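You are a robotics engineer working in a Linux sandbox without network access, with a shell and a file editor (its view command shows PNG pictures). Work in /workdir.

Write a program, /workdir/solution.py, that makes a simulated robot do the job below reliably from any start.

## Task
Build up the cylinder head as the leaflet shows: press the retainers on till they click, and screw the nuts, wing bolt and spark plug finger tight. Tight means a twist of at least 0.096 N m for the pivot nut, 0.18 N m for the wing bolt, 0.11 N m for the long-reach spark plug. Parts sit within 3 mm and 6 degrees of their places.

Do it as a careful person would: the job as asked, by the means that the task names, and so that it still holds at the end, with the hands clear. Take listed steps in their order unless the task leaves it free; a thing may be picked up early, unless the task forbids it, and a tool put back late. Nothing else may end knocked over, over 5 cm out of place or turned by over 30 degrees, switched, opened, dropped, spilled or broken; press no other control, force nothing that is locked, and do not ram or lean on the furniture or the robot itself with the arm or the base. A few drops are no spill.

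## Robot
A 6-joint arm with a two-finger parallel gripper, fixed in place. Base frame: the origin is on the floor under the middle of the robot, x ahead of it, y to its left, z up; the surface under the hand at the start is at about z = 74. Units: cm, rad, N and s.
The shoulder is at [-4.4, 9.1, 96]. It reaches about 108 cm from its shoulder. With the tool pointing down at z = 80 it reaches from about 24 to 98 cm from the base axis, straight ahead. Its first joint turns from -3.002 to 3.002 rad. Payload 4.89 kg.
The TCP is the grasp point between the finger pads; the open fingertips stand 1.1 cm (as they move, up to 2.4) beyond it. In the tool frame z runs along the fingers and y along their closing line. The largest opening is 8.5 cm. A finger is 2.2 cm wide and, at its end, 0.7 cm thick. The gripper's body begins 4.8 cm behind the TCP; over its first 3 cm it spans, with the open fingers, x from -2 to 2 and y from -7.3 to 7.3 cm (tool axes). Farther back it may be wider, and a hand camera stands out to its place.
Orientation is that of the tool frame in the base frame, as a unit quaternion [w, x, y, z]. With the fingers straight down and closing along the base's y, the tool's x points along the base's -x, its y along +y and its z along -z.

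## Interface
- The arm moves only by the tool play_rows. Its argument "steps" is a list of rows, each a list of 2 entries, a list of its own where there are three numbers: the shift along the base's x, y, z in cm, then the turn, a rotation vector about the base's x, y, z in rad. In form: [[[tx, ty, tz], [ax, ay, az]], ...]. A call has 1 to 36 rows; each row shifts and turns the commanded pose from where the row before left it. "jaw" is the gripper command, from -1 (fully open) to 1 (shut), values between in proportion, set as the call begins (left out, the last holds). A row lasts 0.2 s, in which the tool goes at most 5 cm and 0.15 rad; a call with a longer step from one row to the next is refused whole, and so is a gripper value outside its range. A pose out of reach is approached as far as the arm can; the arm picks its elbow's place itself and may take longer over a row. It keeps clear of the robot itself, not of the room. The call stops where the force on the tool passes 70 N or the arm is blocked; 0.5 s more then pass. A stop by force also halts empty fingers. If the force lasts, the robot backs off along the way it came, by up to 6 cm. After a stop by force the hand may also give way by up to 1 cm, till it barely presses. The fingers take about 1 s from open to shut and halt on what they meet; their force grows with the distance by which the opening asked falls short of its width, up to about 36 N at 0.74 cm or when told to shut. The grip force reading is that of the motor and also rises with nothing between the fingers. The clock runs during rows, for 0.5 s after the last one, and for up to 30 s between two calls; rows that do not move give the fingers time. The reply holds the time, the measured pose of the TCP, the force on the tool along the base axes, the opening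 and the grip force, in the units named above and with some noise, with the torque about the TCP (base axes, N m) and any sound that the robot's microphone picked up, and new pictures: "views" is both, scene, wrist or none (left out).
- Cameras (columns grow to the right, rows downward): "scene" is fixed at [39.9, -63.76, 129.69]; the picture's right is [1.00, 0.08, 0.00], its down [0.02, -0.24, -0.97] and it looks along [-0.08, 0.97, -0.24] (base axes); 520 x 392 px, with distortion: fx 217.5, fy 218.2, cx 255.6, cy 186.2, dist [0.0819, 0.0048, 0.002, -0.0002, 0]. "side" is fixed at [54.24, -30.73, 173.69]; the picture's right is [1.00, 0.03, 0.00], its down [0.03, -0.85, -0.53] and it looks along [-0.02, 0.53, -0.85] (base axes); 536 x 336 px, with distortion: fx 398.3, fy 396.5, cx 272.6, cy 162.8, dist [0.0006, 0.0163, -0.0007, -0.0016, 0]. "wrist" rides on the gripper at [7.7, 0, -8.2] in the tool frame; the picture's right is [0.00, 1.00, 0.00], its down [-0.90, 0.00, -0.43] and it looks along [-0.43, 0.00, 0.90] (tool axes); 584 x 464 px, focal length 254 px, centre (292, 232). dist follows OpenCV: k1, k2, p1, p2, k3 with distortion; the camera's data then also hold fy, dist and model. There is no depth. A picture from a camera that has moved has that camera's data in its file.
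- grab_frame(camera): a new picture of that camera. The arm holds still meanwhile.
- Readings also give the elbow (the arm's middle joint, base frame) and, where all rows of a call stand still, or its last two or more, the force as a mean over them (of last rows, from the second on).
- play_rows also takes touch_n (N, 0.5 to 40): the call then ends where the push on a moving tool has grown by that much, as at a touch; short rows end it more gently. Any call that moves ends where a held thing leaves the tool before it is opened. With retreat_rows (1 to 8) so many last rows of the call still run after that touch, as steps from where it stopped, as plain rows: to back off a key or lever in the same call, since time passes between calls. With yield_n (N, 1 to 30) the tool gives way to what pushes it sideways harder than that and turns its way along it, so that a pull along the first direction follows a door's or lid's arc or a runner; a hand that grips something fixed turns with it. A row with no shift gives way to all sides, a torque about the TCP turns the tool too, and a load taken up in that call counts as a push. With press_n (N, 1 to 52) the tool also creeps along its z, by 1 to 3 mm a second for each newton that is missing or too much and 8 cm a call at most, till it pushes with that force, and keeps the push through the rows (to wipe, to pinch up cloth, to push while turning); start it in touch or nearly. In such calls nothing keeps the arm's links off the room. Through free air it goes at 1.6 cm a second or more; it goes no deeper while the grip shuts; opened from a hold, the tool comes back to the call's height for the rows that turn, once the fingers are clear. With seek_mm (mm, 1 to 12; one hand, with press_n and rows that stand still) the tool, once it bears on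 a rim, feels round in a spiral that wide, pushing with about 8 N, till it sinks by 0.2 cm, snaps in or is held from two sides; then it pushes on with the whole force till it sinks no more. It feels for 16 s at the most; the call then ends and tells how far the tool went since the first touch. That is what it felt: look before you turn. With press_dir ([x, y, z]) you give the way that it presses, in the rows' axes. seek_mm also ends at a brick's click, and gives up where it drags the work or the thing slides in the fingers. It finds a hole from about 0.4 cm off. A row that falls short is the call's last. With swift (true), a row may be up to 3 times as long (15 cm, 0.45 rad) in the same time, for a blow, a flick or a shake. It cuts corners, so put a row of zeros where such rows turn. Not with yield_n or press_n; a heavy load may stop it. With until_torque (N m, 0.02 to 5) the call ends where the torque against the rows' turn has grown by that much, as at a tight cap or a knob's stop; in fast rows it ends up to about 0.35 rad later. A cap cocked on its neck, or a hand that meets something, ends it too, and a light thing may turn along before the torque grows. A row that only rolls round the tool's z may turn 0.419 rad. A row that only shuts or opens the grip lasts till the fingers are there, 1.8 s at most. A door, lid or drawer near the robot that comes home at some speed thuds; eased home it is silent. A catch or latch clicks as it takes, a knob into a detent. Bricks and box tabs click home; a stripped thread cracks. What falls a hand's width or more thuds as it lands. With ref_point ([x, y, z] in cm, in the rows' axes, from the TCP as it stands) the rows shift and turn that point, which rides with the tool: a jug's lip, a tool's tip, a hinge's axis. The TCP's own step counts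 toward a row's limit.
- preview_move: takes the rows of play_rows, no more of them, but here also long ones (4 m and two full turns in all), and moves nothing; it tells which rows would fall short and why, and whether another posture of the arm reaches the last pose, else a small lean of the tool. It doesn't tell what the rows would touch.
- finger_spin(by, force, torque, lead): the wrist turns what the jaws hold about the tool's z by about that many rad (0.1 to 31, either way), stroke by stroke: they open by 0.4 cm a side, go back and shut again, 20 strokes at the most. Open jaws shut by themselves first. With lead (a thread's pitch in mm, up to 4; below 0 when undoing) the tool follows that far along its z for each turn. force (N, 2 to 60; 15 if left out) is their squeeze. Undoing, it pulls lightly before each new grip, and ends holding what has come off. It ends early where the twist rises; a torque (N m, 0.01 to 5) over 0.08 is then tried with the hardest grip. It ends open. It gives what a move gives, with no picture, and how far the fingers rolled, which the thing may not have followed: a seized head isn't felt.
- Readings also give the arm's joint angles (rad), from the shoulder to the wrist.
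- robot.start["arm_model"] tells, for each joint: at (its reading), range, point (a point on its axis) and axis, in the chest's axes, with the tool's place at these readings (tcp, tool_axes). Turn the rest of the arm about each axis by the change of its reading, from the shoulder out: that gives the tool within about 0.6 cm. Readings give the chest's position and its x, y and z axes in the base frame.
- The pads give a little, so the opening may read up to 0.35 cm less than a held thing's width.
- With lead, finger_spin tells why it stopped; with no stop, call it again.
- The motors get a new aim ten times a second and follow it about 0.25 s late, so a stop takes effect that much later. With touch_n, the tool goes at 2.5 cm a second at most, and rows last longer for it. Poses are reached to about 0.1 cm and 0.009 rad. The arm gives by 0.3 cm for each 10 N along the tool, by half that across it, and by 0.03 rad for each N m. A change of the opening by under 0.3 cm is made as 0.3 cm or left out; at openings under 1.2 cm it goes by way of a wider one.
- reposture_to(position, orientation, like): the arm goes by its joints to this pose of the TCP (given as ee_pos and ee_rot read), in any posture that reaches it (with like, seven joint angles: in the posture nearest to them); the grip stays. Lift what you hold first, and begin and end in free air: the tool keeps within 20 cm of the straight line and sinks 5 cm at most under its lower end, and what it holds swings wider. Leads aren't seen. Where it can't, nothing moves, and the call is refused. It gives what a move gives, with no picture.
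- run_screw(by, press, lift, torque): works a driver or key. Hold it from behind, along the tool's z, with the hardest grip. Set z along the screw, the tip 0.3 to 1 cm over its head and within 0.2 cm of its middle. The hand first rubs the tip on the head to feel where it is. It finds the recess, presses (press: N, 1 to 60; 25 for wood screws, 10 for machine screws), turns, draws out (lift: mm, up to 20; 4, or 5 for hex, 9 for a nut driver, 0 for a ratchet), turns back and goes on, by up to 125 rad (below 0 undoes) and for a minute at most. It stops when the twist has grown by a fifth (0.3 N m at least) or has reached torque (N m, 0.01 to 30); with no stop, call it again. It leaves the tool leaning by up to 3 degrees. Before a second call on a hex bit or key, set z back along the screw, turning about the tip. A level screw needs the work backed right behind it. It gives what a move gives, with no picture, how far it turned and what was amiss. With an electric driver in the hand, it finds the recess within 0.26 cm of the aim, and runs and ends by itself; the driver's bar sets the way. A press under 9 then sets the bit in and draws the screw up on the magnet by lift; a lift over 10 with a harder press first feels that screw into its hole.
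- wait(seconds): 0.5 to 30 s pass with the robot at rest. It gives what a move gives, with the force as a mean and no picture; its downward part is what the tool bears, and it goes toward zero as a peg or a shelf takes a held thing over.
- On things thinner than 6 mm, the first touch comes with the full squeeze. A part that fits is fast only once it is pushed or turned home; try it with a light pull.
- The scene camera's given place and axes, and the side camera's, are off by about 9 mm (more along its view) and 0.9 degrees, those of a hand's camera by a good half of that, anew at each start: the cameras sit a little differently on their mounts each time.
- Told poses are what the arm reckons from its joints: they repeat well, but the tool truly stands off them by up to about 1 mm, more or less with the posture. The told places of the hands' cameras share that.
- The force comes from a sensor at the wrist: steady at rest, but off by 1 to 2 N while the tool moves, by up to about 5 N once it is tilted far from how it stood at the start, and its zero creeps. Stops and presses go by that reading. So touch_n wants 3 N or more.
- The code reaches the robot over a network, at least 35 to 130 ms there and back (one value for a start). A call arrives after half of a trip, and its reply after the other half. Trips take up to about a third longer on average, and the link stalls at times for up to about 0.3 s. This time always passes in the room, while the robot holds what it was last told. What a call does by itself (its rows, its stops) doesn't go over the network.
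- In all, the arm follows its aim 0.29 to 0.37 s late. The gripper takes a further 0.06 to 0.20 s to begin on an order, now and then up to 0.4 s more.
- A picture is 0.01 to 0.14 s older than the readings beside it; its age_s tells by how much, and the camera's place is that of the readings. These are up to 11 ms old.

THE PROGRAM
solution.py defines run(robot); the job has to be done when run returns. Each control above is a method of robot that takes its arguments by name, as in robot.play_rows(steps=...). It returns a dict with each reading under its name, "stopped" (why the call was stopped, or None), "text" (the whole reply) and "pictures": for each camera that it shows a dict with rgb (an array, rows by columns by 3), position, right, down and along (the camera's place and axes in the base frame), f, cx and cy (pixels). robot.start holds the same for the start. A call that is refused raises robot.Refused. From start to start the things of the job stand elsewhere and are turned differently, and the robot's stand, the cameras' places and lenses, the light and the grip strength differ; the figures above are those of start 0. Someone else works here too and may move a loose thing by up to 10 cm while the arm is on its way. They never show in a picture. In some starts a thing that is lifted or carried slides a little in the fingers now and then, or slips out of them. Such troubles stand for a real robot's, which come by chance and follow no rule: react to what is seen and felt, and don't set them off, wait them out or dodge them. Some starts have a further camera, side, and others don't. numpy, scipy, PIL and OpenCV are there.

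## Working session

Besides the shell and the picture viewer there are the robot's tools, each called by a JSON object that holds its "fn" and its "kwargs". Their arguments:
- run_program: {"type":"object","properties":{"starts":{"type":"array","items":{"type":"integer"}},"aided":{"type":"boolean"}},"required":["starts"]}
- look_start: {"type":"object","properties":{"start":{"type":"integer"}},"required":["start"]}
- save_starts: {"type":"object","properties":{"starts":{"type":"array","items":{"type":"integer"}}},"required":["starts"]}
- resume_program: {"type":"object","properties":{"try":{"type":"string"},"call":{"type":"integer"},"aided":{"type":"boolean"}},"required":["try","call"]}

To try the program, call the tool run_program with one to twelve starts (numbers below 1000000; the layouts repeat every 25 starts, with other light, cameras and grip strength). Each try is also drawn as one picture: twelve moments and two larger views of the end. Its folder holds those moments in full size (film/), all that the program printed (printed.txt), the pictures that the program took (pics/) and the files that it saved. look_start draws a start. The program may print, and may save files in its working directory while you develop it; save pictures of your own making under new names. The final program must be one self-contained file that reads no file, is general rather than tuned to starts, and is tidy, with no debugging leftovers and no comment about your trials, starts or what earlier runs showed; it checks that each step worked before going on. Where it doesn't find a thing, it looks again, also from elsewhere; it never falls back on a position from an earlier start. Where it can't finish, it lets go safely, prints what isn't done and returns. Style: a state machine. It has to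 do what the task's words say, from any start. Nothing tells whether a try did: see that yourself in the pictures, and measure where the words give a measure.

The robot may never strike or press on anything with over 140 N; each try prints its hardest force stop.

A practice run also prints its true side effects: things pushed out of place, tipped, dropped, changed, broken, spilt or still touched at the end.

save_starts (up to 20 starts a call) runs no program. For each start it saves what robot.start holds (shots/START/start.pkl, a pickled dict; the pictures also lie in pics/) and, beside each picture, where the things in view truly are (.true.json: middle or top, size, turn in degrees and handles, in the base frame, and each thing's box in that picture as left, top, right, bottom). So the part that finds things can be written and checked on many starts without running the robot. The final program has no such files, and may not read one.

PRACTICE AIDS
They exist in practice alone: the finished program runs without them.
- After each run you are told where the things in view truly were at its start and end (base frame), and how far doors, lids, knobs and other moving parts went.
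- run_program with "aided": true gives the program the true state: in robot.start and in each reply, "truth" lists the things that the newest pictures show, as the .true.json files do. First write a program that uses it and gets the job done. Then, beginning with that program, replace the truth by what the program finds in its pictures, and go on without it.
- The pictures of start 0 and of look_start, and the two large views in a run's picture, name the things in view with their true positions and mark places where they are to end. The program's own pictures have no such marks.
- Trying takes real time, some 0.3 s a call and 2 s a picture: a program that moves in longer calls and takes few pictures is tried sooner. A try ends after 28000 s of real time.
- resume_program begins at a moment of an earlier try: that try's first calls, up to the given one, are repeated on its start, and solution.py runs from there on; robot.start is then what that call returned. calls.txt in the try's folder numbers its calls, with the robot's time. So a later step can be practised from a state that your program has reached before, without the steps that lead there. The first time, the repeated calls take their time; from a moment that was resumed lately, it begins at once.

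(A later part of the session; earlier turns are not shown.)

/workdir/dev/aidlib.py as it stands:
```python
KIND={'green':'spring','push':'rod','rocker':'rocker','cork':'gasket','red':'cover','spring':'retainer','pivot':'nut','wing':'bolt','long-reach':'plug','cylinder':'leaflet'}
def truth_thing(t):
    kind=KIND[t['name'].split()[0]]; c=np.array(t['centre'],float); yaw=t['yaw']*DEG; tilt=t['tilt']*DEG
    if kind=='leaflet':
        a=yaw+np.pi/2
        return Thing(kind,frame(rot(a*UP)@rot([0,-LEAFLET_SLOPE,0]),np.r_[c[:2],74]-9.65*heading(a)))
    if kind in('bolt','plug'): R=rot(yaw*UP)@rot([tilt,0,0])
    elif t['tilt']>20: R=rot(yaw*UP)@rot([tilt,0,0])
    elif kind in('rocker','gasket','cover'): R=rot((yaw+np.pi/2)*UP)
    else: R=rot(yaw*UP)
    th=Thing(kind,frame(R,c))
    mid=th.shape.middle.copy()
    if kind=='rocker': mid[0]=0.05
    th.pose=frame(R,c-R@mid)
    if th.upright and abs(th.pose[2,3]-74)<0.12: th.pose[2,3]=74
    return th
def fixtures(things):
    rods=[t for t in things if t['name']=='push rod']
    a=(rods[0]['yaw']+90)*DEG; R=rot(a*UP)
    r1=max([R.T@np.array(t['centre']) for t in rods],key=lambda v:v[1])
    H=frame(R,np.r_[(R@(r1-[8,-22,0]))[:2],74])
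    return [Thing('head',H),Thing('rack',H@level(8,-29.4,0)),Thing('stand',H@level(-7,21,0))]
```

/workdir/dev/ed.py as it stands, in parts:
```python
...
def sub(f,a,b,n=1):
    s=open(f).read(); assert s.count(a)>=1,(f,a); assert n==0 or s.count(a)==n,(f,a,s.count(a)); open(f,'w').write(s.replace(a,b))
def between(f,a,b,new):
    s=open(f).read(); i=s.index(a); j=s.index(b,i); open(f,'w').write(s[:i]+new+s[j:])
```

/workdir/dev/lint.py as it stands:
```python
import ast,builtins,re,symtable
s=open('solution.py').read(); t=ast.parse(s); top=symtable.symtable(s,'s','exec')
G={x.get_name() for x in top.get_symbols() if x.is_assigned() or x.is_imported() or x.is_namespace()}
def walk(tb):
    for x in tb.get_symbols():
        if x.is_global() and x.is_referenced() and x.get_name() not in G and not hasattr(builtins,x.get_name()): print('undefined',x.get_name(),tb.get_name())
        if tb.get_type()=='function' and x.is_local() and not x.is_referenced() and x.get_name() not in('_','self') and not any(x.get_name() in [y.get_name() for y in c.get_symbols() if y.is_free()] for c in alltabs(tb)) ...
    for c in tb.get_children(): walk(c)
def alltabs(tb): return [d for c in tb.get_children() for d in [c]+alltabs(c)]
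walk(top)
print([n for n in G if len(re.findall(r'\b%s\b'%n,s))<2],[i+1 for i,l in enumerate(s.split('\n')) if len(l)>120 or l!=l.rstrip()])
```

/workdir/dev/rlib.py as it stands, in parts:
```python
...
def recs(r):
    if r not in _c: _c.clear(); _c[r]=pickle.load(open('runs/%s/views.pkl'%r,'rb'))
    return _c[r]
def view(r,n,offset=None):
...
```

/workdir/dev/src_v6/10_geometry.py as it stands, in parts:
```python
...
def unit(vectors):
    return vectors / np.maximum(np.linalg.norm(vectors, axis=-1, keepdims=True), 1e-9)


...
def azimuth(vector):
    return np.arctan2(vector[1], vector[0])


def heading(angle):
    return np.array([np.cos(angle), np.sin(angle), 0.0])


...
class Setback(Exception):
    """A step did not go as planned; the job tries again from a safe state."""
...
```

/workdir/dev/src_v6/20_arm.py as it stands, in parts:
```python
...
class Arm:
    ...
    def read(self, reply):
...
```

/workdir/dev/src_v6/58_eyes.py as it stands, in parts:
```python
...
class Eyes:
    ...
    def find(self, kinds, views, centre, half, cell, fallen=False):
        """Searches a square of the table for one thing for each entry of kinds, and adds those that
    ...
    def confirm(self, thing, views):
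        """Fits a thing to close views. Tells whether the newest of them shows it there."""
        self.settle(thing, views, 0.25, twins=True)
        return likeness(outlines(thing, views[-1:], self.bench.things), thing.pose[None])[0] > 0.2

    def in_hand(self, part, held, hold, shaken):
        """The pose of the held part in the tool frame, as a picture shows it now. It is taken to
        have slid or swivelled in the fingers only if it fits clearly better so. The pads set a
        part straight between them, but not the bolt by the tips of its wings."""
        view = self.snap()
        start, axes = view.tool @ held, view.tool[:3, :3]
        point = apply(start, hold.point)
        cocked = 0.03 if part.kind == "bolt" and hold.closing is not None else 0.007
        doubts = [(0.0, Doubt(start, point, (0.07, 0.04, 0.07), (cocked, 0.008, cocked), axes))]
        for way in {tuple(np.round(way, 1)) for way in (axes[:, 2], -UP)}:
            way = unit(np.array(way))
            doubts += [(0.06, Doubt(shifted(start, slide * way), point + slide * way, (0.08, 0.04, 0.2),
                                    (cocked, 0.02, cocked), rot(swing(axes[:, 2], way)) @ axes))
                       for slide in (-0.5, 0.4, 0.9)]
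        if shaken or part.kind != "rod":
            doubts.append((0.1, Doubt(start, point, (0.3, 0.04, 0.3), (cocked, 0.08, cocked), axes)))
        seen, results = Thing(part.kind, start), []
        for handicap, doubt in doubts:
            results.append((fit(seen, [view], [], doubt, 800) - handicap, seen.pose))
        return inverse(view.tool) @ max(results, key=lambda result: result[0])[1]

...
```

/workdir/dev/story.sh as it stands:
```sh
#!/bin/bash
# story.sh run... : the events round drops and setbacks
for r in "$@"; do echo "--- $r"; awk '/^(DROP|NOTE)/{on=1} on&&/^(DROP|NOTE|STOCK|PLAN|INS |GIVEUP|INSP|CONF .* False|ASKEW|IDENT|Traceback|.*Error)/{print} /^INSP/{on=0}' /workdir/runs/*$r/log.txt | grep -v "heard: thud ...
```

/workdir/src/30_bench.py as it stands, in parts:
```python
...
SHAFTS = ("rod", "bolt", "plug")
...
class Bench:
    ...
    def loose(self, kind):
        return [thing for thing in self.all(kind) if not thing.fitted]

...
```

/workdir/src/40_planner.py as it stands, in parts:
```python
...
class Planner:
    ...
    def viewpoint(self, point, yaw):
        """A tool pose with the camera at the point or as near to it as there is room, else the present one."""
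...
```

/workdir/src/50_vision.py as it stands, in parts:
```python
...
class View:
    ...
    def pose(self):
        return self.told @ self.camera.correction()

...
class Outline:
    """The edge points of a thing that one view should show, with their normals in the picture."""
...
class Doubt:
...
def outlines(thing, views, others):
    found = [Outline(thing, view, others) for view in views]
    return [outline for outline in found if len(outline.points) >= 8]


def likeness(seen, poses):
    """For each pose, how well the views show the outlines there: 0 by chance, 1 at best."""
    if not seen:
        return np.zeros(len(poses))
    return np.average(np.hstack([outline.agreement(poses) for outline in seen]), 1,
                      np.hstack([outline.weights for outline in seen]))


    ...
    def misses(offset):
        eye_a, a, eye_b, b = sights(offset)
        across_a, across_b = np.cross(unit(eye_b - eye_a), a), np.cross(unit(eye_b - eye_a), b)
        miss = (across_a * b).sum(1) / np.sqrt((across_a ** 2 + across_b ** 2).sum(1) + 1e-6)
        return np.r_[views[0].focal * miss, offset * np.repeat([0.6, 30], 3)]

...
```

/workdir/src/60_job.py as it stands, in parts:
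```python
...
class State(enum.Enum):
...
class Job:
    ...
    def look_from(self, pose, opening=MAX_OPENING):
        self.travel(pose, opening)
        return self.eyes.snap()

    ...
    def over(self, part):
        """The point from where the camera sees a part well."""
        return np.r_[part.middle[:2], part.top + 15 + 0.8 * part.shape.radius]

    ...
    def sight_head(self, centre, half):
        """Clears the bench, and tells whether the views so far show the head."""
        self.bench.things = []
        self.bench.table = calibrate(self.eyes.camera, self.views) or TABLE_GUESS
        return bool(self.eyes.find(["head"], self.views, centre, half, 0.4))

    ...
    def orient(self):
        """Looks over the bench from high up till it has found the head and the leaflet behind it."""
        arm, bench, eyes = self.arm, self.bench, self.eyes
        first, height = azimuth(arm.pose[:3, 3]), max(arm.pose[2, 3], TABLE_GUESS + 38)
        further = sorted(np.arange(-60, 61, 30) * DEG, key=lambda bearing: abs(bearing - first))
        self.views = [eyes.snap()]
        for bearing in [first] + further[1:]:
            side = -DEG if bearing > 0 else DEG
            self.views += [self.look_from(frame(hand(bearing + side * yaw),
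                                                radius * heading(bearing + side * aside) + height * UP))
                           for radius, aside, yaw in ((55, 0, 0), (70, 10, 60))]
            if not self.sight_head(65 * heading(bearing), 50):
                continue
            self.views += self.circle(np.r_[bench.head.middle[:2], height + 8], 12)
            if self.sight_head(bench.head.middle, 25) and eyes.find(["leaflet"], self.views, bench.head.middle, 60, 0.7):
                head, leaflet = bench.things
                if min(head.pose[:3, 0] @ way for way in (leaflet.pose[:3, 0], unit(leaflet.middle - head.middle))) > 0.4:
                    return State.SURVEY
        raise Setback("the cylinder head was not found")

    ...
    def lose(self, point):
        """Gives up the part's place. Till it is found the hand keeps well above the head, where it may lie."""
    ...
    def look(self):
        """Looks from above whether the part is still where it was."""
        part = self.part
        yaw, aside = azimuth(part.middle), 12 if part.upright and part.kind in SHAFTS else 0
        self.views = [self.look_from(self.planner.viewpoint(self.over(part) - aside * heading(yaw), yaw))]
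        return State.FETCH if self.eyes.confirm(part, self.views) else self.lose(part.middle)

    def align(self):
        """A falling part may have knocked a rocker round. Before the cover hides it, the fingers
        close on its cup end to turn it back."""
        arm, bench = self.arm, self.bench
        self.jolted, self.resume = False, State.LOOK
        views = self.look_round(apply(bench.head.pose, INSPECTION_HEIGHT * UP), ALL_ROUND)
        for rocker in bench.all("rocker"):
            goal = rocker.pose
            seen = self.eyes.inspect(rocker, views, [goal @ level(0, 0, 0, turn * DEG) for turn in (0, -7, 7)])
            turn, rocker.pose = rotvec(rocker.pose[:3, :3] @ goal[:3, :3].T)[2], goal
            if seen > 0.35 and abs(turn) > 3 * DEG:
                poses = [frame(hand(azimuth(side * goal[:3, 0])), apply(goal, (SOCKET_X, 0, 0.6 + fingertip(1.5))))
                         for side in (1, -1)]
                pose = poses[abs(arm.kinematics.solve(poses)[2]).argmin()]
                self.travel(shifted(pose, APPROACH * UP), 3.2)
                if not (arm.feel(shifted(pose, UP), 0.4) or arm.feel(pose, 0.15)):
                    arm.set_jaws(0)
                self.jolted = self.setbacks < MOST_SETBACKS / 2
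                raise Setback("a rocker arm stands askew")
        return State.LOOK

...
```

```bash
cd /workdir; cat > /tmp/l.py <<'EOF'
exec(open('dev/rlib.py').read())
for r in sorted(glob.glob('runs/048_*')):
    r=r[5:]
    try: R=recs(r)
    except Exception: continue
    out=[]; n_all=0; hid=0
    for d in R:
        if d['state'] not in('look','check'): continue
        v=view(r,d['n']); c=[t for t in v.things if t.kind=='cover' and not t.fitted and t is not v.part]
        if not c: continue
        o=Outline(c[0],v,v.things); n_all+=d['state']=='look'
        if o.share>0.3:
            out.append((likeness([o],c[0].pose[None])[0],d['n'],d['state'][0],o.share)); hid+=d['state']=='look'
    out.sort(); print(r,'looks %d/%d'%(hid,n_all),len(out),'med %.2f'%np.median([o[0] for o in out]),' '.join('%.2f#%d%s/%.1f'%o for o in out[:5]), 'max %.2f'%out[-1][0])
EOF
python /tmp/l.py
```

```text
048_start1016 looks 1/11 25 med 0.79 0.60#468c/0.6 0.62#288c/0.6 0.66#237c/0.5 0.68#117c/0.6 0.75#187c/0.6 max 0.86
048_start1017 looks 2/11 35 med 0.82 0.72#235l/0.9 0.80#86c/0.9 0.80#388c/1.0 0.80#109c/1.0 0.80#177c/1.0 max 0.84
048_start1018 looks 3/14 51 med 0.81 0.69#110c/0.9 0.71#288c/0.9 0.73#770c/0.7 0.74#745c/0.9 0.74#108c/0.9 max 0.93
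048_start1019 looks 3/12 47 med 0.79 0.65#202c/0.8 0.66#134c/0.8 0.67#132c/1.0 0.67#200c/1.0 0.73#204c/0.7 max 0.87
048_start1020 looks 1/11 44 med 0.79 0.64#144c/0.9 0.66#86c/0.9 0.68#177c/1.0 0.70#109c/1.0 0.70#175c/1.0 max 0.89
048_start1021 looks 1/11 34 med 0.80 0.73#88c/0.6 0.74#265c/0.7 0.75#374c/0.6 0.77#263c/1.0 0.77#483c/1.0 max 0.87
048_start1022 looks 1/11 41 med 0.71 0.61#109c/1.0 0.62#111c/1.0 0.62#176c/1.0 0.64#178c/1.0 0.69#84c/0.8 max 0.81
048_start1023 looks 1/11 33 med 0.79 0.63#208c/0.4 0.63#344c/0.5 0.64#467c/0.6 0.67#584c/0.6 0.70#115c/0.6 max 0.90
048_start1024 looks 1/11 41 med 0.77 0.63#114c/0.5 0.64#178c/0.9 0.64#110c/0.9 0.66#108c/1.0 0.67#182c/0.5 max 0.82
048_start1030 looks 1/11 17 med 0.79 0.63#507c/0.4 0.64#334c/0.4 0.66#284c/0.5 0.69#513l/0.9 0.70#232c/0.4 max 0.85
048_start1032 looks 0/6 20 med 0.67 0.61#179c/0.9 0.61#109c/0.9 0.64#146c/0.7 0.64#177c/1.0 0.64#86c/0.7 max 0.84
048_start1034 looks 3/11 31 med -0.02 -0.08#534l/0.9 -0.07#286c/0.6 -0.05#551c/0.7 -0.05#265c/0.8 -0.05#433c/0.6 max 0.08
```

```bash
cd /workdir; cat > /tmp/e4.py <<'EOF'
exec(open('dev/ed.py').read())
J='src/60_job.py'
between(J,'''            if self.sight_head(bench.head.middle, 25) and''','''        raise Setback("the cylinder head was not found")''','''            centre = bench.head.middle
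            if self.sight_head(centre, 25) and eyes.find(["leaflet"], self.views, centre, 60, 0.7):
                head, leaflet = bench.things
                if min(np.dot([leaflet.pose[:3, 0], unit(leaflet.middle - centre)], head.pose[:3, 0])) > 0.3:
                    return State.SURVEY
''')
between(J,'''        """Looks from above whether the part is still where it was."""''','''    def align(self):''','''        """Looks from above whether the part is still where it was, and so is the cover, which stands
        tall enough to be in the hand's way."""
        part, eyes = self.part, self.eyes
        yaw, aside = azimuth(part.middle), 12 if part.upright and part.kind in SHAFTS else 0
        self.views = [self.look_from(self.planner.viewpoint(self.over(part) - aside * heading(yaw), yaw))]
        if not eyes.confirm(part, self.views):
            return self.lose(part.middle)
        latest = self.views + [view for view, _ in self.head_record]
        if not self.setbacks and any(eyes.misses(cover, latest) for cover in self.bench.loose("cover")):
            self.setbacks += 1
            return State.SEARCH
        return State.FETCH

''')
sub('src/58_eyes.py','''    def in_hand(self''','''    def misses(self, thing, views):
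        """Whether one of the views that should show much of the thing does not show it."""
        return any(outline.share > 0.4 and likeness([outline], thing.pose[None])[0] < 0.25
                   for outline in outlines(thing, views, self.bench.things))

    def in_hand(self''')
EOF
python /tmp/e4.py; dev/build.sh final; python dev/lint.py | tail -1; dev/build.sh; cat dev/drop.py; cat dev/hands.py | head -20
```

```text
2339 solution.py
[] []
2471 solution.py

class Dropper(Dev):
    """Opens the fingers once somewhere on the way of each part, to practise the recovery."""
    def __init__(s,robot):
        super().__init__(robot); s.rng=np.random.default_rng(int(abs(np.sum(robot.start['pictures']['wrist']['rgb'][::7,::7].astype(int))))); s.dropped=set(); s.drops=[]
    def carry(s,goal):
        key=len(s.steps)
        if key in s.dropped or s.part.kind not in DROP or s.rng.random()>CHANCE: return super().carry(goal)
        s.dropped.add(key); arm=s.arm
        way=s.planner.route(goal,arm.width,[s.part],apply(s.held,s.part.points()))
        k=int(len(way)*s.rng.uniform(LATE,1.0))
        if k>2: arm.play(way[:k-1])
        try: arm.play(way[max(k-1,0):k+2],jaw=arm.jaw(arm.width+0.9),rest=3)
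        except Slip: pass
        arm.rest(3,views='scene'); p=apply(arm.pose@s.held,s.part.shape.middle); H=inverse(s.bench.head.pose)
        known=[t.middle for t in s.bench.things if t is not s.part and t.kind==s.part.kind]
        c=[x for x in s.truth if KIND.get(x['name'].split()[0])==s.part.kind and all(np.linalg.norm(x['centre']-m)>.6 for m in known)]
        s.log('DROP %s %d/%d from %s lands %s'%(s.part.kind,k,len(way),f2(apply(H,p)),[(f2(apply(H,x['centre'])),x['tilt']) for x in c]))
        raise Slip('dropped')
    def finish(s):
        if s.steps: s.log('GIVEUP %s %s'%(s.steps[0].kind,s.setback))
        return super().finish()
    def note(s,text): s.log('NOTE '+text)
def run(robot): Dropper(robot).run()
exec(open('dev/rlib.py').read())
# cache of all in-hand pictures
out=[]
for d in sorted(glob.glob('runs/0[34][0-9]_start*')):
    r=d[5:]
    if not os.path.exists(d+'/views.pkl') or int(r[:3])<33: continue
    for x in recs(r):
        if x['state']=='put' and x['held'] is not None:
            v=view(r,x['n']); p=v.part
            c=[t for t in v.truth if KIND.get(t['name'].split()[0])==p.kind]
            t=min(c,key=lambda t:np.linalg.norm(np.array(t['centre'])-p.middle)) if c else None
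            out.append(dict(r=r,n=x['n'],kind=p.kind,pic=x['pic'],pose=x['pose'],width=x['width'],mount=v.camera.mount,offset=v.camera.offset,held=v.held,truth=t))
pickle.dump(out,open('/tmp/hands.pkl','wb')); print(len(out))
```

{"fn": "run_program", "kwargs": {"starts": [1051,1077,1080,1057,1063,1069,1068,1059], "aided": true}}

```text
start 1051: the program ran to its end; ended at 2163 s after 904 calls; force stops 0; side effects: none; picture: runs/050_start1051/film.png
truly, at the start (base frame, cm): green valve spring middle [59.6, -33.1, 75.2], turned -158.0 degrees; push rod middle [79.0, -42.0, 79.2], turned -90.0 degrees; rocker arm middle [64.6, -39.4, 74.7], turned 96.0 degrees; green valve spring middle [60.5, -45.9, 75.2], turned 30.0 degrees; push rod middle [79.0, -46.5, 79.2], turned -90.0 degrees; rocker arm middle [86.0, -55.3, 74.7], turned 4.0 degrees; cork cover gasket middle [64.0, 1.0, 75.5], turned -90.0 degrees; red rocker cover middle [81.6, 6.3, 78.0], turned 118.0 degrees; spring retainer middle [50.5, -29.9, 74.5], turned -67.0 degrees; pivot nut middle [62.0, -57.6, 74.6], turned 73.0 degrees; spring retainer middle [87.3, -45.1, 74.5], turned 55.0 degrees; pivot nut middle [71.6, -38.6, 74.6], turned 125.0 degrees; wing bolt middle [79.8, -23.0, 74.7], turned -6.0 degrees; long-reach spark plug middle [78.6, -62.1, 75.0], turned -106.0 degrees
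truly, at the end (base frame, cm): green valve spring middle [73.6, -22.6, 85.2], turned -142.0 degrees; push rod middle [68.6, -22.5, 82.7], turned -60.0 degrees; rocker arm middle [71.0, -22.6, 88.3], turned -90.0 degrees; green valve spring middle [73.5, -17.4, 85.2], turned 89.0 degrees; push rod middle [68.6, -17.4, 82.7], turned -60.0 degrees; rocker arm middle [71.0, -17.4, 88.3], turned -90.0 degrees; cork cover gasket middle [71.0, -20.0, 84.1], turned -90.0 degrees; red rocker cover middle [70.9, -20.0, 88.3], turned 90.0 degrees; spring retainer middle [73.6, -22.6, 86.7], turned -67.0 degrees; pivot nut middle [71.0, -17.4, 89.6], turned 60.0 degrees; spring retainer middle [73.6, -17.4, 86.7], turned -170.0 degrees; pivot nut middle [71.0, -22.6, 89.6], turned 121.0 degrees; wing bolt middle [71.0, -20.0, 89.6], turned 65.0 degrees; long-reach spark plug middle [71.0, -29.0, 84.6], turned 134.0 degrees; cylinder head leaflet middle [100.9, -22.0, 87.3], turned -90.0 degrees
left 0 calls 904 cpu 124 rss 380 | ORI n7 head (71.03,-19.98,74.14) y-0 leaf (20.27,-1.68,0.41) y0 | #265 fetch(rocker): rocker arm is not as it seemed | #275 search rocker

start 1077: the program ran to its end; ended at 1877 s after 774 calls; force stops 0; side effects: none; picture: runs/050_start1077/film.png
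truly, at the start (base frame, cm): green valve spring middle [79.4, -42.8, 75.2], turned 48.0 degrees; push rod middle [69.0, -27.0, 79.2], turned -90.0 degrees; rocker arm middle [45.3, -17.0, 74.7], turned 118.0 degrees; green valve spring middle [73.1, -4.9, 75.2], turned -130.0 degrees; push rod middle [69.0, -31.5, 79.2], turned -90.0 degrees; rocker arm middle [61.2, -24.1, 74.7], turned 93.0 degrees; cork cover gasket middle [54.0, 16.0, 75.5], turned -90.0 degrees; red rocker cover middle [76.7, 23.7, 78.0], turned 103.0 degrees; spring retainer middle [53.5, -22.0, 74.5], turned 133.0 degrees; pivot nut middle [51.0, -31.7, 74.6], turned -88.0 degrees; spring retainer middle [58.0, -38.1, 74.5], turned -149.0 degrees; pivot nut middle [36.8, -19.2, 74.6], turned 73.0 degrees; wing bolt middle [58.0, -59.2, 74.7], turned -139.0 degrees; long-reach spark plug middle [46.1, -45.9, 75.0], turned -77.0 degrees
truly, at the end (base frame, cm): green valve spring middle [63.6, -2.4, 85.2], turned 90.0 degrees; push rod middle [58.6, -7.6, 82.7], turned -75.0 degrees; rocker arm middle [61.0, -2.4, 88.3], turned -90.0 degrees; green valve spring middle [63.7, -7.6, 85.2], turned -86.0 degrees; push rod middle [58.6, -2.3, 82.7], turned -60.0 degrees; rocker arm middle [61.0, -7.5, 88.3], turned -89.0 degrees; cork cover gasket middle [60.9, -5.0, 84.1], turned -90.0 degrees; red rocker cover middle [61.0, -4.9, 88.3], turned 90.0 degrees; spring retainer middle [63.6, -7.6, 86.7], turned 127.0 degrees; pivot nut middle [61.0, -2.4, 89.6], turned -104.0 degrees; spring retainer middle [63.6, -2.4, 86.7], turned -134.0 degrees; pivot nut middle [61.0, -7.6, 89.6], turned 145.0 degrees; wing bolt middle [61.0, -5.0, 89.6], turned 18.0 degrees; long-reach spark plug middle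 [61.0, -14.0, 84.6], turned 120.0 degrees; cylinder head leaflet middle [88.5, -10.0, 87.3], turned -85.0 degrees
left 0 calls 774 cpu 106 rss 289 | ORI n7 head (61.09,-4.97,74.18) y-0 leaf (18.04,-5.69,0.43) y5

start 1080: the program ran to its end; ended at 2841 s after 1070 calls; force stops 0; side effects: none; picture: runs/050_start1080/film.png
truly, at the start (base frame, cm): green valve spring middle [42.7, 34.1, 75.2], turned 114.0 degrees; push rod middle [67.9, 36.8, 79.2], turned -45.0 degrees; rocker arm middle [55.2, 56.4, 74.7], turned 40.0 degrees; green valve spring middle [29.0, 43.4, 75.2], turned 16.0 degrees; push rod middle [71.1, 33.6, 79.2], turned -45.0 degrees; rocker arm middle [63.2, 52.1, 74.7], turned 34.0 degrees; cork cover gasket middle [26.6, 57.3, 75.5], turned -40.0 degrees; red rocker cover middle [29.1, 76.6, 78.0], turned 60.0 degrees; spring retainer middle [67.9, 43.5, 74.5], turned 10.0 degrees; pivot nut middle [69.6, 19.3, 74.6], turned -99.0 degrees; spring retainer middle [52.8, 27.3, 74.5], turned -50.0 degrees; pivot nut middle [61.4, 36.8, 74.6], turned -135.0 degrees; wing bolt middle [73.6, 45.7, 74.7], turned -136.0 degrees; long-reach spark plug middle [66.6, 14.8, 75.0], turned 27.0 degrees
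truly, at the end (base frame, cm): green valve spring middle [50.3, 46.6, 85.2], turned 100.0 degrees; push rod middle [46.7, 43.1, 82.7], turned -170.0 degrees; rocker arm middle [48.5, 44.8, 88.3], turned -45.0 degrees; green valve spring middle [46.7, 50.3, 85.2], turned 17.0 degrees; push rod middle [43.2, 46.8, 82.7], turned -30.0 degrees; rocker arm middle [44.8, 48.5, 88.3], turned -46.0 degrees; cork cover gasket middle [46.7, 46.6, 84.1], turned -45.0 degrees; red rocker cover middle [46.7, 46.7, 88.3], turned -45.0 degrees; spring retainer middle [46.7, 50.3, 86.7], turned 25.0 degrees; pivot nut middle [44.8, 48.5, 89.6], turned 25.0 degrees; spring retainer middle [50.3, 46.7, 86.7], turned -50.0 degrees; wing bolt middle [46.7, 46.7, 89.6], turned 43.0 degrees; long-reach spark plug middle [53.0, 40.3, 84.6], turned 104.0 degrees; cylinder head leaflet middle [69.2, 66.4, 87.3], turned -45.0 degrees
Not done, as the spark plug is caught: spark plug
left 1 calls 1070 cpu 279 rss 480 | ORI n9 head (46.69,46.72,74.13) y45 leaf (20.42,-1.55,0.20) y-0 | #204 heard: thud | #204 put(rod): part slipped out of fingers | #206 search rod | #764 put(plug): part slipped out of fingers | #766 search plug | #923 check(plug): spark plug does not sit right | #935 fetch(plug): spark plug is caught | #947 fetch(plug): spark plug is caught | #959 fetch(plug): spark plug is caught | #971 fetch(plug): spark plug is ca

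start 1057: the program ran to its end; ended at 2014 s after 829 calls; force stops 0; side effects: none; picture: runs/050_start1057/film.png
truly, at the start (base frame, cm): green valve spring middle [60.2, 37.8, 75.2], turned -6.0 degrees; push rod middle [75.0, 43.8, 79.2], turned -45.0 degrees; rocker arm middle [60.8, 63.6, 74.7], turned 72.0 degrees; green valve spring middle [64.7, 42.4, 75.2], turned -140.0 degrees; push rod middle [78.1, 40.7, 79.2], turned -45.0 degrees; rocker arm middle [72.5, 27.8, 74.7], turned -108.0 degrees; cork cover gasket middle [33.8, 63.9, 75.5], turned -41.0 degrees; red rocker cover middle [47.6, 71.6, 78.0], turned 169.0 degrees; spring retainer middle [45.3, 45.5, 74.5], turned 33.0 degrees; pivot nut middle [76.9, 54.7, 74.6], turned 174.0 degrees; spring retainer middle [70.5, 53.7, 74.5], turned -131.0 degrees; pivot nut middle [50.8, 41.2, 74.6], turned -9.0 degrees; wing bolt middle [53.7, 19.7, 74.7], turned -136.0 degrees; long-reach spark plug middle [55.9, 25.8, 75.0], turned 59.0 degrees
truly, at the end (base frame, cm): green valve spring middle [53.7, 57.4, 85.2], turned 10.0 degrees; push rod middle [53.9, 50.2, 82.7], turned -30.0 degrees; rocker arm middle [55.6, 51.8, 88.3], turned -44.0 degrees; green valve spring middle [57.5, 53.7, 85.2], turned 130.0 degrees; push rod middle [50.2, 53.9, 82.7], turned -30.0 degrees; rocker arm middle [51.9, 55.5, 88.3], turned -46.0 degrees; cork cover gasket middle [53.6, 53.8, 84.1], turned -45.0 degrees; red rocker cover middle [53.7, 53.8, 88.3], turned 135.0 degrees; spring retainer middle [57.4, 53.7, 86.7], turned 18.0 degrees; pivot nut middle [51.9, 55.6, 89.6], turned -165.0 degrees; spring retainer middle [53.7, 57.4, 86.7], turned -116.0 degrees; pivot nut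 middle [55.6, 51.9, 89.6], turned 0.0 degrees; wing bolt middle [53.7, 53.7, 89.6], turned 54.0 degrees; long-reach spark plug middle [60.1, 47.4, 84.6], turned 165.0 degrees; cylinder head leaflet middle [76.3, 73.4, 87.3], turned -45.0 degrees
left 0 calls 829 cpu 103 rss 308 | ORI n13 head (53.63,53.71,74.02) y45 leaf (20.42,-2.46,0.20) y-0

start 1063: the program ran to its end; ended at 2357 s after 778 calls; force stops 0; side effects: none; picture: runs/050_start1063/film.png
truly, at the start (base frame, cm): green valve spring middle [73.9, 16.1, 75.2], turned 147.0 degrees; push rod middle [82.0, 29.7, 79.2], turned -45.0 degrees; rocker arm middle [61.7, 56.6, 74.7], turned 26.0 degrees; green valve spring middle [53.8, 18.7, 75.2], turned -151.0 degrees; push rod middle [85.2, 26.5, 79.2], turned -45.0 degrees; rocker arm middle [60.2, 12.8, 74.7], turned 12.0 degrees; cork cover gasket middle [41.0, 49.5, 75.5], turned -45.0 degrees; red rocker cover middle [47.2, 28.4, 78.0], turned -99.0 degrees; spring retainer middle [86.2, -0.6, 74.5], turned -100.0 degrees; pivot nut middle [91.6, 27.0, 74.6], turned 146.0 degrees; spring retainer middle [79.0, 5.0, 74.5], turned -25.0 degrees; pivot nut middle [85.7, 10.1, 74.6], turned -144.0 degrees; wing bolt middle [80.1, 39.2, 74.7], turned 1.0 degrees; long-reach spark plug middle [61.2, 22.8, 75.0], turned -172.0 degrees
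truly, at the end (base frame, cm): green valve spring middle [60.8, 43.3, 85.2], turned -168.0 degrees; push rod middle [60.9, 36.1, 82.7], turned -16.0 degrees; rocker arm middle [62.6, 37.8, 88.3], turned -45.0 degrees; green valve spring middle [64.4, 39.6, 85.2], turned -106.0 degrees; push rod middle [57.3, 39.7, 82.7], turned -12.0 degrees; rocker arm middle [59.0, 41.5, 88.3], turned -45.0 degrees; cork cover gasket middle [54.8, 39.5, 80.2], turned -168.0 degrees; red rocker cover middle [47.2, 28.4, 78.0], turned -99.0 degrees; spring retainer middle [60.8, 43.3, 86.7], turned -74.0 degrees; pivot nut middle [62.7, 37.8, 89.6], turned -171.0 degrees; spring retainer middle [64.5, 39.6, 86.7], turned 5.0 degrees; pivot nut middle [59.0, 41.4, 89.6], turned -45.0 degrees; wing bolt middle [80.1, 39.2, 74.7], turned 1.0 degrees; long-reach spark plug middle [61.2, 22.8, 75.0], turned -172.0 degrees; cylinder head leaflet middle [83.3, 59.3, 87.3], turned -45.0 degrees
Not done, as the cover gasket cannot be taken where it is: cover gasket, rocker cover, wing bolt, spark plug
left 4 calls 778 cpu 935 rss 369 | ORI n7 head (60.78,39.59,73.92) y45 leaf (20.36,-2.45,0.30) y-0 | #266 check(rocker): rocker arm does not sit right | #297 fetch(rocker): rocker arm is not as it seemed | #307 search rocker | #578 put(gasket): part slipped out of fingers | #580 search gasket | #627 fetch(gasket): cover gasket is caught | #646 fetch(gasket): cover gasket is caught | #665 fetch(gasket): cover gasket is caught | #675 fetch(gasket): cove

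start 1069: the program ran to its end; ended at 1933 s after 769 calls; force stops 0; side effects: none; picture: runs/050_start1069/film.png
truly, at the start (base frame, cm): green valve spring middle [68.6, -0.1, 75.2], turned -51.0 degrees; push rod middle [82.0, 29.7, 79.2], turned -45.0 degrees; rocker arm middle [48.1, 33.0, 74.7], turned -29.0 degrees; green valve spring middle [95.7, 23.9, 75.2], turned -167.0 degrees; push rod middle [85.2, 26.5, 79.2], turned -45.0 degrees; rocker arm middle [76.4, 21.5, 74.7], turned -154.0 degrees; cork cover gasket middle [40.7, 50.4, 75.5], turned -42.0 degrees; red rocker cover middle [53.7, 60.3, 78.0], turned -115.0 degrees; spring retainer middle [82.8, 9.8, 74.5], turned 120.0 degrees; pivot nut middle [91.4, 29.2, 74.6], turned -15.0 degrees; spring retainer middle [81.0, 17.0, 74.5], turned -59.0 degrees; pivot nut middle [68.9, 52.1, 74.6], turned 24.0 degrees; wing bolt middle [58.5, 10.8, 74.7], turned 42.0 degrees; long-reach spark plug middle [88.8, 14.0, 75.0], turned -130.0 degrees
truly, at the end (base frame, cm): green valve spring middle [60.8, 43.2, 85.2], turned 9.0 degrees; push rod middle [60.9, 36.0, 82.7], turned -15.0 degrees; rocker arm middle [62.7, 37.8, 88.3], turned -45.0 degrees; green valve spring middle [64.5, 39.5, 85.2], turned 30.0 degrees; push rod middle [57.3, 39.7, 82.7], turned -15.0 degrees; rocker arm middle [59.0, 41.4, 88.3], turned -46.0 degrees; cork cover gasket middle [60.8, 39.5, 84.1], turned -45.0 degrees; red rocker cover middle [60.7, 39.6, 88.3], turned 135.0 degrees; spring retainer middle [60.8, 43.3, 86.7], turned 149.0 degrees; pivot nut middle [59.0, 41.4, 89.6], turned 73.0 degrees; spring retainer middle [64.5, 39.6, 86.7], turned -43.0 degrees; pivot nut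 middle [62.7, 37.8, 89.6], turned 130.0 degrees; wing bolt middle [60.8, 39.6, 89.6], turned 47.0 degrees; long-reach spark plug middle [67.2, 33.2, 84.6], turned 164.0 degrees; cylinder head leaflet middle [83.6, 58.5, 87.3], turned -45.0 degrees
left 0 calls 769 cpu 91 rss 284 | ORI n7 head (60.85,39.66,74.13) y45 leaf (20.04,-2.36,0.30) y1

start 1068: the program ran to its end; ended at 1939 s after 817 calls; force stops 0; side effects: none; picture: runs/050_start1068/film.png
truly, at the start (base frame, cm): green valve spring middle [45.0, 40.2, 75.2], turned 149.0 degrees; push rod middle [75.0, 36.8, 79.2], turned -45.0 degrees; rocker arm middle [67.4, 54.0, 74.7], turned 9.0 degrees; green valve spring middle [41.7, 24.2, 75.2], turned 7.0 degrees; push rod middle [78.1, 33.6, 79.2], turned -45.0 degrees; rocker arm middle [76.9, 23.1, 74.7], turned 158.0 degrees; cork cover gasket middle [34.2, 57.0, 75.5], turned -46.0 degrees; red rocker cover middle [44.8, 68.0, 78.0], turned 132.0 degrees; spring retainer middle [94.2, 24.8, 74.5], turned 9.0 degrees; pivot nut middle [63.2, 29.7, 74.6], turned 49.0 degrees; spring retainer middle [43.7, 17.9, 74.5], turned -29.0 degrees; pivot nut middle [62.4, 21.6, 74.6], turned -125.0 degrees; wing bolt middle [80.8, 37.7, 74.7], turned -163.0 degrees; long-reach spark plug middle [73.1, 4.0, 75.0], turned 28.0 degrees
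truly, at the end (base frame, cm): green valve spring middle [57.4, 46.7, 85.2], turned 135.0 degrees; push rod middle [53.8, 43.1, 82.7], turned -31.0 degrees; rocker arm middle [55.6, 44.9, 88.3], turned -46.0 degrees; green valve spring middle [53.7, 50.4, 85.2], turned 36.0 degrees; push rod middle [50.2, 46.9, 82.7], turned -30.0 degrees; rocker arm middle [51.9, 48.5, 88.3], turned -44.0 degrees; cork cover gasket middle [53.7, 46.6, 84.1], turned -45.0 degrees; red rocker cover middle [53.7, 46.6, 88.3], turned 135.0 degrees; spring retainer middle [53.7, 50.3, 86.7], turned -153.0 degrees; pivot nut middle [55.6, 44.8, 89.6], turned 61.0 degrees; spring retainer middle [57.4, 46.7, 86.7], turned -13.0 degrees; pivot nut middle [51.9, 48.5, 89.6], turned -120.0 degrees; wing bolt middle [53.7, 46.7, 89.6], turned 29.0 degrees; long-reach spark plug middle [60.1, 40.3, 84.6], turned 166.0 degrees; cylinder head leaflet middle [72.8, 69.0, 87.3], turned -44.0 degrees
left 0 calls 817 cpu 91 rss 289 | ORI n7 head (53.69,46.64,74.22) y45 leaf (19.65,1.68,0.33) y1

start 1059: the program ran to its end; ended at 2106 s after 856 calls; force stops 0; side effects: none; picture: runs/050_start1059/film.png
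truly, at the start (base frame, cm): green valve spring middle [72.2, 8.2, 75.2], turned -72.0 degrees; push rod middle [69.0, -22.0, 79.2], turned -90.0 degrees; rocker arm middle [46.2, 3.1, 74.7], turned -170.0 degrees; green valve spring middle [64.6, 11.9, 75.2], turned -109.0 degrees; push rod middle [69.0, -26.5, 79.2], turned -90.0 degrees; rocker arm middle [73.8, -10.9, 74.7], turned 82.0 degrees; cork cover gasket middle [54.0, 21.0, 75.5], turned -90.0 degrees; red rocker cover middle [71.4, 24.4, 78.0], turned 70.0 degrees; spring retainer middle [66.2, -47.9, 74.5], turned 146.0 degrees; pivot nut middle [56.4, -36.9, 74.6], turned -108.0 degrees; spring retainer middle [74.7, -17.0, 74.5], turned 22.0 degrees; pivot nut middle [49.2, -25.2, 74.6], turned 28.0 degrees; wing bolt middle [58.2, -27.7, 74.7], turned -3.0 degrees; long-reach spark plug middle [62.3, -30.6, 75.3], turned 87.0 degrees
truly, at the end (base frame, cm): green valve spring middle [63.6, 2.7, 85.2], turned -57.0 degrees; push rod middle [58.6, -2.5, 82.7], turned -74.0 degrees; rocker arm middle [60.9, -2.6, 88.3], turned -91.0 degrees; green valve spring middle [63.6, -2.6, 85.2], turned -49.0 degrees; push rod middle [58.6, 2.7, 82.7], turned -75.0 degrees; rocker arm middle [61.0, 2.6, 88.3], turned -90.0 degrees; cork cover gasket middle [60.9, 0.0, 84.1], turned -90.0 degrees; red rocker cover middle [61.0, 0.0, 88.3], turned 90.0 degrees; spring retainer middle [63.6, 2.6, 86.7], turned 164.0 degrees; pivot nut middle [61.0, 2.6, 89.6], turned -105.0 degrees; spring retainer middle [63.6, -2.6, 86.7], turned 21.0 degrees; pivot nut middle [61.0, -2.6, 89.6], turned 15.0 degrees; wing bolt middle [61.0, 0.0, 89.6], turned 81.0 degrees; long-reach spark plug middle [61.0, -9.0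, 84.6], turned 120.0 degrees; cylinder head leaflet middle [90.9, -2.0, 87.3], turned -90.0 degrees
left 0 calls 856 cpu 117 rss 306 | ORI n7 head (61.02,-0.11,74.42) y-0 leaf (20.23,-1.94,0.49) y0
```

```bash
cd /workdir; W=140 dev/story.sh 050_start1080 | cut -c1-2600; echo; W=140 dev/story.sh 050_start1063 | cut -c1-3500
```

```text
--- 050_start1080
NOTE put(rod): part slipped out of fingers | ASKEW 0.6 err (0.1,0.0,-0.0) tilt 91/90 | IDENT #256 0.7  err (0.0,0.0,-0.0) tilt 90/90 | PLAN rod -> seat hold 1 tilt 45 cost 0.2 | INS rod seat 9 d(-0.1,-0.1,0.4) | INSP rod like 0.4 off(-0.0,0.0,0.4) | NOTE put(plug): part slipped out of fingers | ASKEW 0.4 err (0.0,0.0,0.0) tilt 89/90 | IDENT #815 0.6  err (0.0,0.0,0.0) tilt 90/90 | PLAN plug -> table hold 4 tilt 0 cost 0.8 | INS plug table 4 d(0.0,0.0,-0.1) | IDENT #838 0.5  err (0.0,0.0,0.0) tilt 90/90 | PLAN plug -> seat hold 1 tilt 45 cost 0.0 | INS plug seat 4 d(-0.0,-0.0,0.0) | INSP plug like 0.4 off(-0.0,-0.0,0.3) | NOTE check(plug): spark plug does not sit right | PLAN plug -> seat hold 0 tilt 0 cost 0.0 | NOTE fetch(plug): spark plug is caught | PLAN plug -> seat hold 0 tilt 0 cost 0.0 | NOTE fetch(plug): spark plug is caught | PLAN plug -> seat hold 0 tilt 0 cost 0.0 | NOTE fetch(plug): spark plug is caught | PLAN plug -> seat hold 0 tilt 0 cost 0.0 | NOTE fetch(plug): spark plug is caught | PLAN plug -> seat hold 0 tilt 0 cost 0.0 | NOTE fetch(plug): spark plug is caught | PLAN plug -> seat hold 0 tilt 0 cost 0.0 | NOTE fetch(plug): spark plug is caught | PLAN plug -> seat hold 0 tilt 0 cost 2.6 | NOTE fetch(plug): spark plug is caught | PLAN plug -> seat hold 0 tilt 0 cost 2.0 | PLAN plug -> seat hold 0 tilt 0 cost 2.5 | NOTE fetch(plug): spark plug is caught | PLAN plug -> seat hold 0 tilt 0 cost 2.7 | NOTE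 fetch(plug): spark plug is caught | PLAN plug -> seat hold 0 tilt 0 cost 2.7 | NOTE fetch(plug): spark plug is caught | PLAN plug -> seat hold 0 tilt 0 cost 3.0 | NOTE fetch(plug): spark plug is caught | PLAN plug -> seat hold 0 tilt 0 cost 3.0 | NOTE fetch(plug): spark plug is caught | 

--- 050_start1063
NOTE check(rocker): rocker arm does not sit right | PLAN rocker -> seat hold 0 tilt 0 cost 0.0 | INS rocker seat 4 d(-0.0,0.0,0.0) | INSP rocker like 0.7 off(0.0,0.0,0.0) | NOTE fetch(rocker): rocker arm is not as it seemed | IDENT #307 0.2  err (6.0,-6.5,0.3) tilt 92/0 | ASKEW 0.6 err (0.0,0.1,0.0) tilt 2/0 | IDENT #358 0.6  err (0.0,0.0,0.0) tilt 0/0 | PLAN rocker -> seat hold 0 tilt 0 cost 0.0 | INS rocker seat 4 d(0.0,-0.0,0.0) | INSP rocker like 0.7 off(0.0,-0.0,-0.0) | NOTE put(gasket): part slipped out of fingers | ASKEW 0.6 err (0.0,-0.0,0.0) tilt 69/69 | IDENT #618 0.6 askew err (0.0,-0.0,0.0) tilt 69/69 | PLAN gasket -> table hold 0 tilt 54 cost 7.5 | PLAN gasket -> table hold 0 tilt 58 cost 7.7 | NOTE fetch(gasket): cover gasket is caught | IDENT #637 0.7 askew err (0.0,0.0,0.0) tilt 69/69 | PLAN gasket -> table hold 0 tilt 48 cost 10.8 | NOTE fetch(gasket): cover gasket is caught | IDENT #656 0.6 askew err (0.0,-0.0,0.0) tilt 69/69 | PLAN gasket -> table hold 0 tilt 48 cost 10.3 | PLAN gasket -> table hold 0 tilt 48 cost 7.4 | NOTE fetch(gasket): cover gasket is caught | IDENT #675 0.6 askew err (-0.0,0.0,0.0) tilt 69/69 | NOTE fetch(gasket): cover gasket cannot be taken where it is | IDENT #685 0.6 askew err (0.0,0.0,0.0) tilt 68/69 | NOTE fetch(gasket): cover gasket cannot be taken where it is | IDENT #695 0.6 askew err (-0.0,0.0,0.0) tilt 69/69 | NOTE fetch(gasket): cover gasket cannot be taken where it is | IDENT #705 0.6 askew err (0.0,0.0,0.1) tilt 69/69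 | NOTE fetch(gasket): cover gasket cannot be taken where it is | IDENT #715 0.7 askew err (0.0,0.0,0.0) tilt 69/69 | NOTE fetch(gasket): cover gasket cannot be taken where it is | IDENT #725 0.6 askew err (-0.0,0.0,0.0) tilt 69/69 | NOTE fetch(gasket): cover gasket cannot be taken where it is | IDENT #735 0.6 askew err (-0.0,0.0,0.0) tilt 68/69 | NOTE fetch(gasket): cover gasket cannot be taken where it is | IDENT #745 0.6 askew err (-0.0,0.0,0.0) tilt 69/69 | NOTE fetch(gasket): cover gasket cannot be taken where it is | IDENT #755 0.6 askew err (-0.0,0.0,0.0) tilt 69/69 | NOTE fetch(gasket): cover gasket cannot be taken where it is | IDENT #765 0.6 askew err (-0.0,0.0,0.1) tilt 69/69 | NOTE fetch(gasket): cover gasket cannot be taken where it is | IDENT #775 0.7 askew err (0.0,0.0,0.0) tilt 69/69 | NOTE fetch(gasket): cover gasket cannot be taken where it is | 
```

```bash
cd /workdir; grep -n "INSP plug" runs/050_start1080/log.txt; awk '/^INS plug seat/{on=1} on{print} /INSP plug/{if(on)exit}' runs/050_start1080/log.txt | grep -v "'jaw'" | cut -c1-130 | tail -32; grep -h "INSP plug" runs/048_*/log.txt runs/050_*/log.txt | cut -c1-120
```

```text
1160:INSP plug like 0.48 off(-0.03,-0.03,0.36) rot(-0.04,-0.12,0.60) err (0.06,-0.02,0.34) tilt 0/0 truth [53.0, 40.3, 84.6] y104 t0
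    #883 t2280 n18 {'until_torque': 0.06} p(53.05,40.30,89.04) w1.11 f(-1.20,0.70,-2.90) tq-0.04 r2.70  
    #885 t2286 n14  p(53.04,40.32,89.14) w2.13 f(-1.00,0.30,-0.30) tq-0.04 r-2.62  
    #886 t2287 n1  p(53.05,40.32,89.16) w2.13 f(-0.40,0.10,-0.30) tq-0.04 r-2.62  
    #888 t2289 n1  p(53.05,40.32,89.15) w1.11 f(-0.53,-0.10,-0.24) tq-0.04 r-2.62  
    #889 t2297 n18 {'until_torque': 0.06} p(53.05,40.29,89.06) w1.11 f(-1.20,-0.10,-2.90) tq-0.06 r2.70  
    #891 t2303 n14  p(53.05,40.31,89.18) w2.07 f(-1.30,0.40,-0.30) tq-0.03 r-2.62  
    #892 t2304 n1  p(53.05,40.31,89.19) w2.07 f(-1.40,0.20,-0.10) tq-0.03 r-2.62  
    #894 t2306 n1  p(53.05,40.31,89.18) w1.08 f(-1.27,0.37,-0.11) tq-0.02 r-2.62  
    #895 t2310 n18 {'until_torque': 0.06} p(53.03,40.32,89.17) w1.08 f(-1.10,0.10,0.80) tq-0.17 r0.99 stopped in row 14: the torqu
    #896 t2311 n1  p(53.04,40.32,89.17) w1.08 f(-0.80,-0.40,2.50) tq0.06 r1.02  
    #897 t2312 n1  p(53.05,40.32,89.17) w1.08 f(-1.50,0.10,2.20) tq0.07 r1.06  
    #899 t2315 n8  p(53.04,40.29,95.13) w2.07 f(-1.80,-0.10,-0.60) tq-0.03 r1.07  
    #902 t2330 n17 {'touch_n': 4.0} p(53.43,40.20,86.84) w3.15 f(-0.70,0.20,-0.30) tq-0.04 r-2.42  
    #903 t2332 n5 {'touch_n': 4.0} p(53.46,40.24,85.87) w3.15 f(-1.00,0.30,-0.20) tq-0.04 r-2.42  
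    #904 t2333 n1  p(53.46,40.24,85.89) w3.15 f(-1.09,0.27,-0.18) tq-0.04 r-2.42  
    #905 t2334 n1  p(53.45,40.24,85.88) w3.15 f(-1.10,0.25,-0.20) tq-0.03 r-2.42  
    #906 t2335 n1  p(53.45,40.24,85.88) w3.15 f(-1.10,0.25,-0.22) tq-0.05 r-2.42  
    #907 t2336 n1  p(53.45,40.24,85.88) w3.15 f(-1.09,0.26,-0.19) tq-0.03 r-2.42  
    #909 t2338 n1  p(53.45,40.21,85.89) w2.28 f(-1.31,-1.42,-0.23) tq-0.01 r-2.43  
    #910 t2339 n20 {'until_torque': 0.06} p(53.45,40.20,85.89) w2.25 f(-0.90,0.40,-0.50) tq0.02 r-2.42 stopped in row 2: the torqu
    #911 t2340 n1  p(53.45,40.18,85.91) w2.25 f(-0.50,-0.20,-0.60) tq0.12 r-2.38  
    #912 t2341 n1  p(53.44,40.17,85.91) w2.25 f(-1.10,0.20,-0.50) tq0.15 r-2.35  
    #913 t2342 n1  p(53.44,40.15,85.90) w2.25 f(-1.10,0.00,-0.50) tq0.18 r-2.31  
    #914 t2343 n1  p(53.43,40.14,85.90) w2.25 f(-1.10,0.30,-0.30) tq0.16 r-2.28  
    #915 t2344 n1  p(53.42,40.13,85.90) w2.25 f(-1.10,0.20,-0.40) tq0.16 r-2.25  
    #916 t2345 n1  p(53.39,40.10,85.89) w2.28 f(-1.80,0.40,0.40) tq0.41 r-2.22  
    #917 t2346 n1  p(53.35,40.10,85.89) w2.28 f(-1.90,0.70,-0.70) tq0.39 r-2.19  
    #919 t2349 n8  p(53.31,40.12,91.91) w3.15 f(-1.00,-0.30,-0.70) tq-0.08 r-2.17  
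== check #919 plug cpu 145 rss 381
    #921 t2354 n1 {'views': 'wrist'} p(53.15,40.32,99.97) w8.52 f(-1.54,-0.35,-0.63) tq-0.05 r-1.57  
    #923 t2360 n1 {'views': 'wrist'} p(53.10,40.35,99.97) w8.52 f(-0.99,0.47,-0.19) tq-0.04 r-0.00  
INSP plug like 0.48 off(-0.03,-0.03,0.36) rot(-0.04,-0.12,0.60) err (0.06,-0.02,0.34) tilt 0/0 truth [53.0, 40.3, 84.6] y104 t0
INSP plug like 0.46 off(-0.04,-0.00,0.04) rot(-0.36,0.62,-0.65) err (0.07,-0.07,0.03) tilt 1/0 truth [56.6, 36.8, 84.6] 
INSP plug like 0.53 off(-0.03,-0.02,0.08) rot(0.06,0.26,0.39) err (0.01,0.10,0.10) tilt 0/0 truth [56.6, 43.8, 84.6] y-1
INSP plug like 0.55 off(0.01,-0.02,-0.02) rot(-0.25,-0.01,0.94) err (0.07,-0.03,-0.02) tilt 0/0 truth [60.1, 40.3, 84.6]
INSP plug like 0.51 off(-0.01,-0.04,0.02) rot(-0.13,0.22,-1.11) err (0.06,-0.11,-0.05) tilt 0/0 truth [61.0, -4.0, 84.6]
INSP plug like 0.53 off(-0.04,-0.02,0.00) rot(-0.49,0.22,-2.80) err (-0.05,-0.08,-0.03) tilt 1/0 truth [56.6, 36.8, 84.6
INSP plug like 0.49 off(-0.06,-0.02,0.12) rot(-0.13,0.08,-0.46) err (0.05,0.11,0.10) tilt 0/0 truth [53.0, 40.3, 84.6] y
INSP plug like 0.43 off(0.02,0.02,-0.01) rot(0.21,-0.01,-0.11) err (0.01,0.20,-0.04) tilt 0/0 truth [61.0, -24.0, 84.6] 
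INSP plug like 0.50 off(-0.03,0.00,0.03) rot(-0.04,0.36,0.48) err (0.02,0.07,-0.00) tilt 0/0 truth [56.6, 43.8, 84.6] y1
INSP plug like 0.51 off(-0.02,-0.04,0.03) rot(-0.19,-0.04,2.18) err (0.07,0.01,0.07) tilt 0/0 truth [53.0, 40.3, 84.6] y
INSP plug like 0.47 off(-0.02,-0.04,0.00) rot(-0.04,0.34,-0.05) err (-0.00,-0.04,-0.01) tilt 0/0 truth [61.0, -9.0, 84.6
INSP plug like 0.47 off(-0.03,-0.00,0.02) rot(0.09,0.33,-0.49) err (0.03,0.00,-0.02) tilt 0/0 truth [71.0, -29.0, 84.6] 
INSP plug like 0.47 off(-0.01,-0.00,0.04) rot(-0.13,0.33,1.96) err (-0.07,-0.05,0.00) tilt 0/0 truth [60.1, 47.4, 84.6] 
INSP plug like 0.46 off(-0.05,-0.09,-0.01) rot(-0.25,0.69,0.90) err (0.01,-0.15,0.01) tilt 1/0 truth [61.0, -9.0, 84.6] 
INSP plug like 0.54 off(-0.01,-0.01,0.02) rot(-0.30,0.19,0.22) err (-0.02,-0.03,-0.05) tilt 0/0 truth [60.1, 40.3, 84.6]
INSP plug like 0.43 off(-0.00,-0.05,0.06) rot(-0.29,0.00,-1.28) err (0.06,0.03,0.09) tilt 0/0 truth [67.2, 33.2, 84.6] y
INSP plug like 0.56 off(-0.02,0.00,0.05) rot(-0.03,0.16,0.82) err (0.09,0.01,0.06) tilt 0/0 truth [61.0, -14.0, 84.6] y1
INSP plug like 0.48 off(-0.03,-0.03,0.36) rot(-0.04,-0.12,0.60) err (0.06,-0.02,0.34) tilt 0/0 truth [53.0, 40.3, 84.6] 
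```

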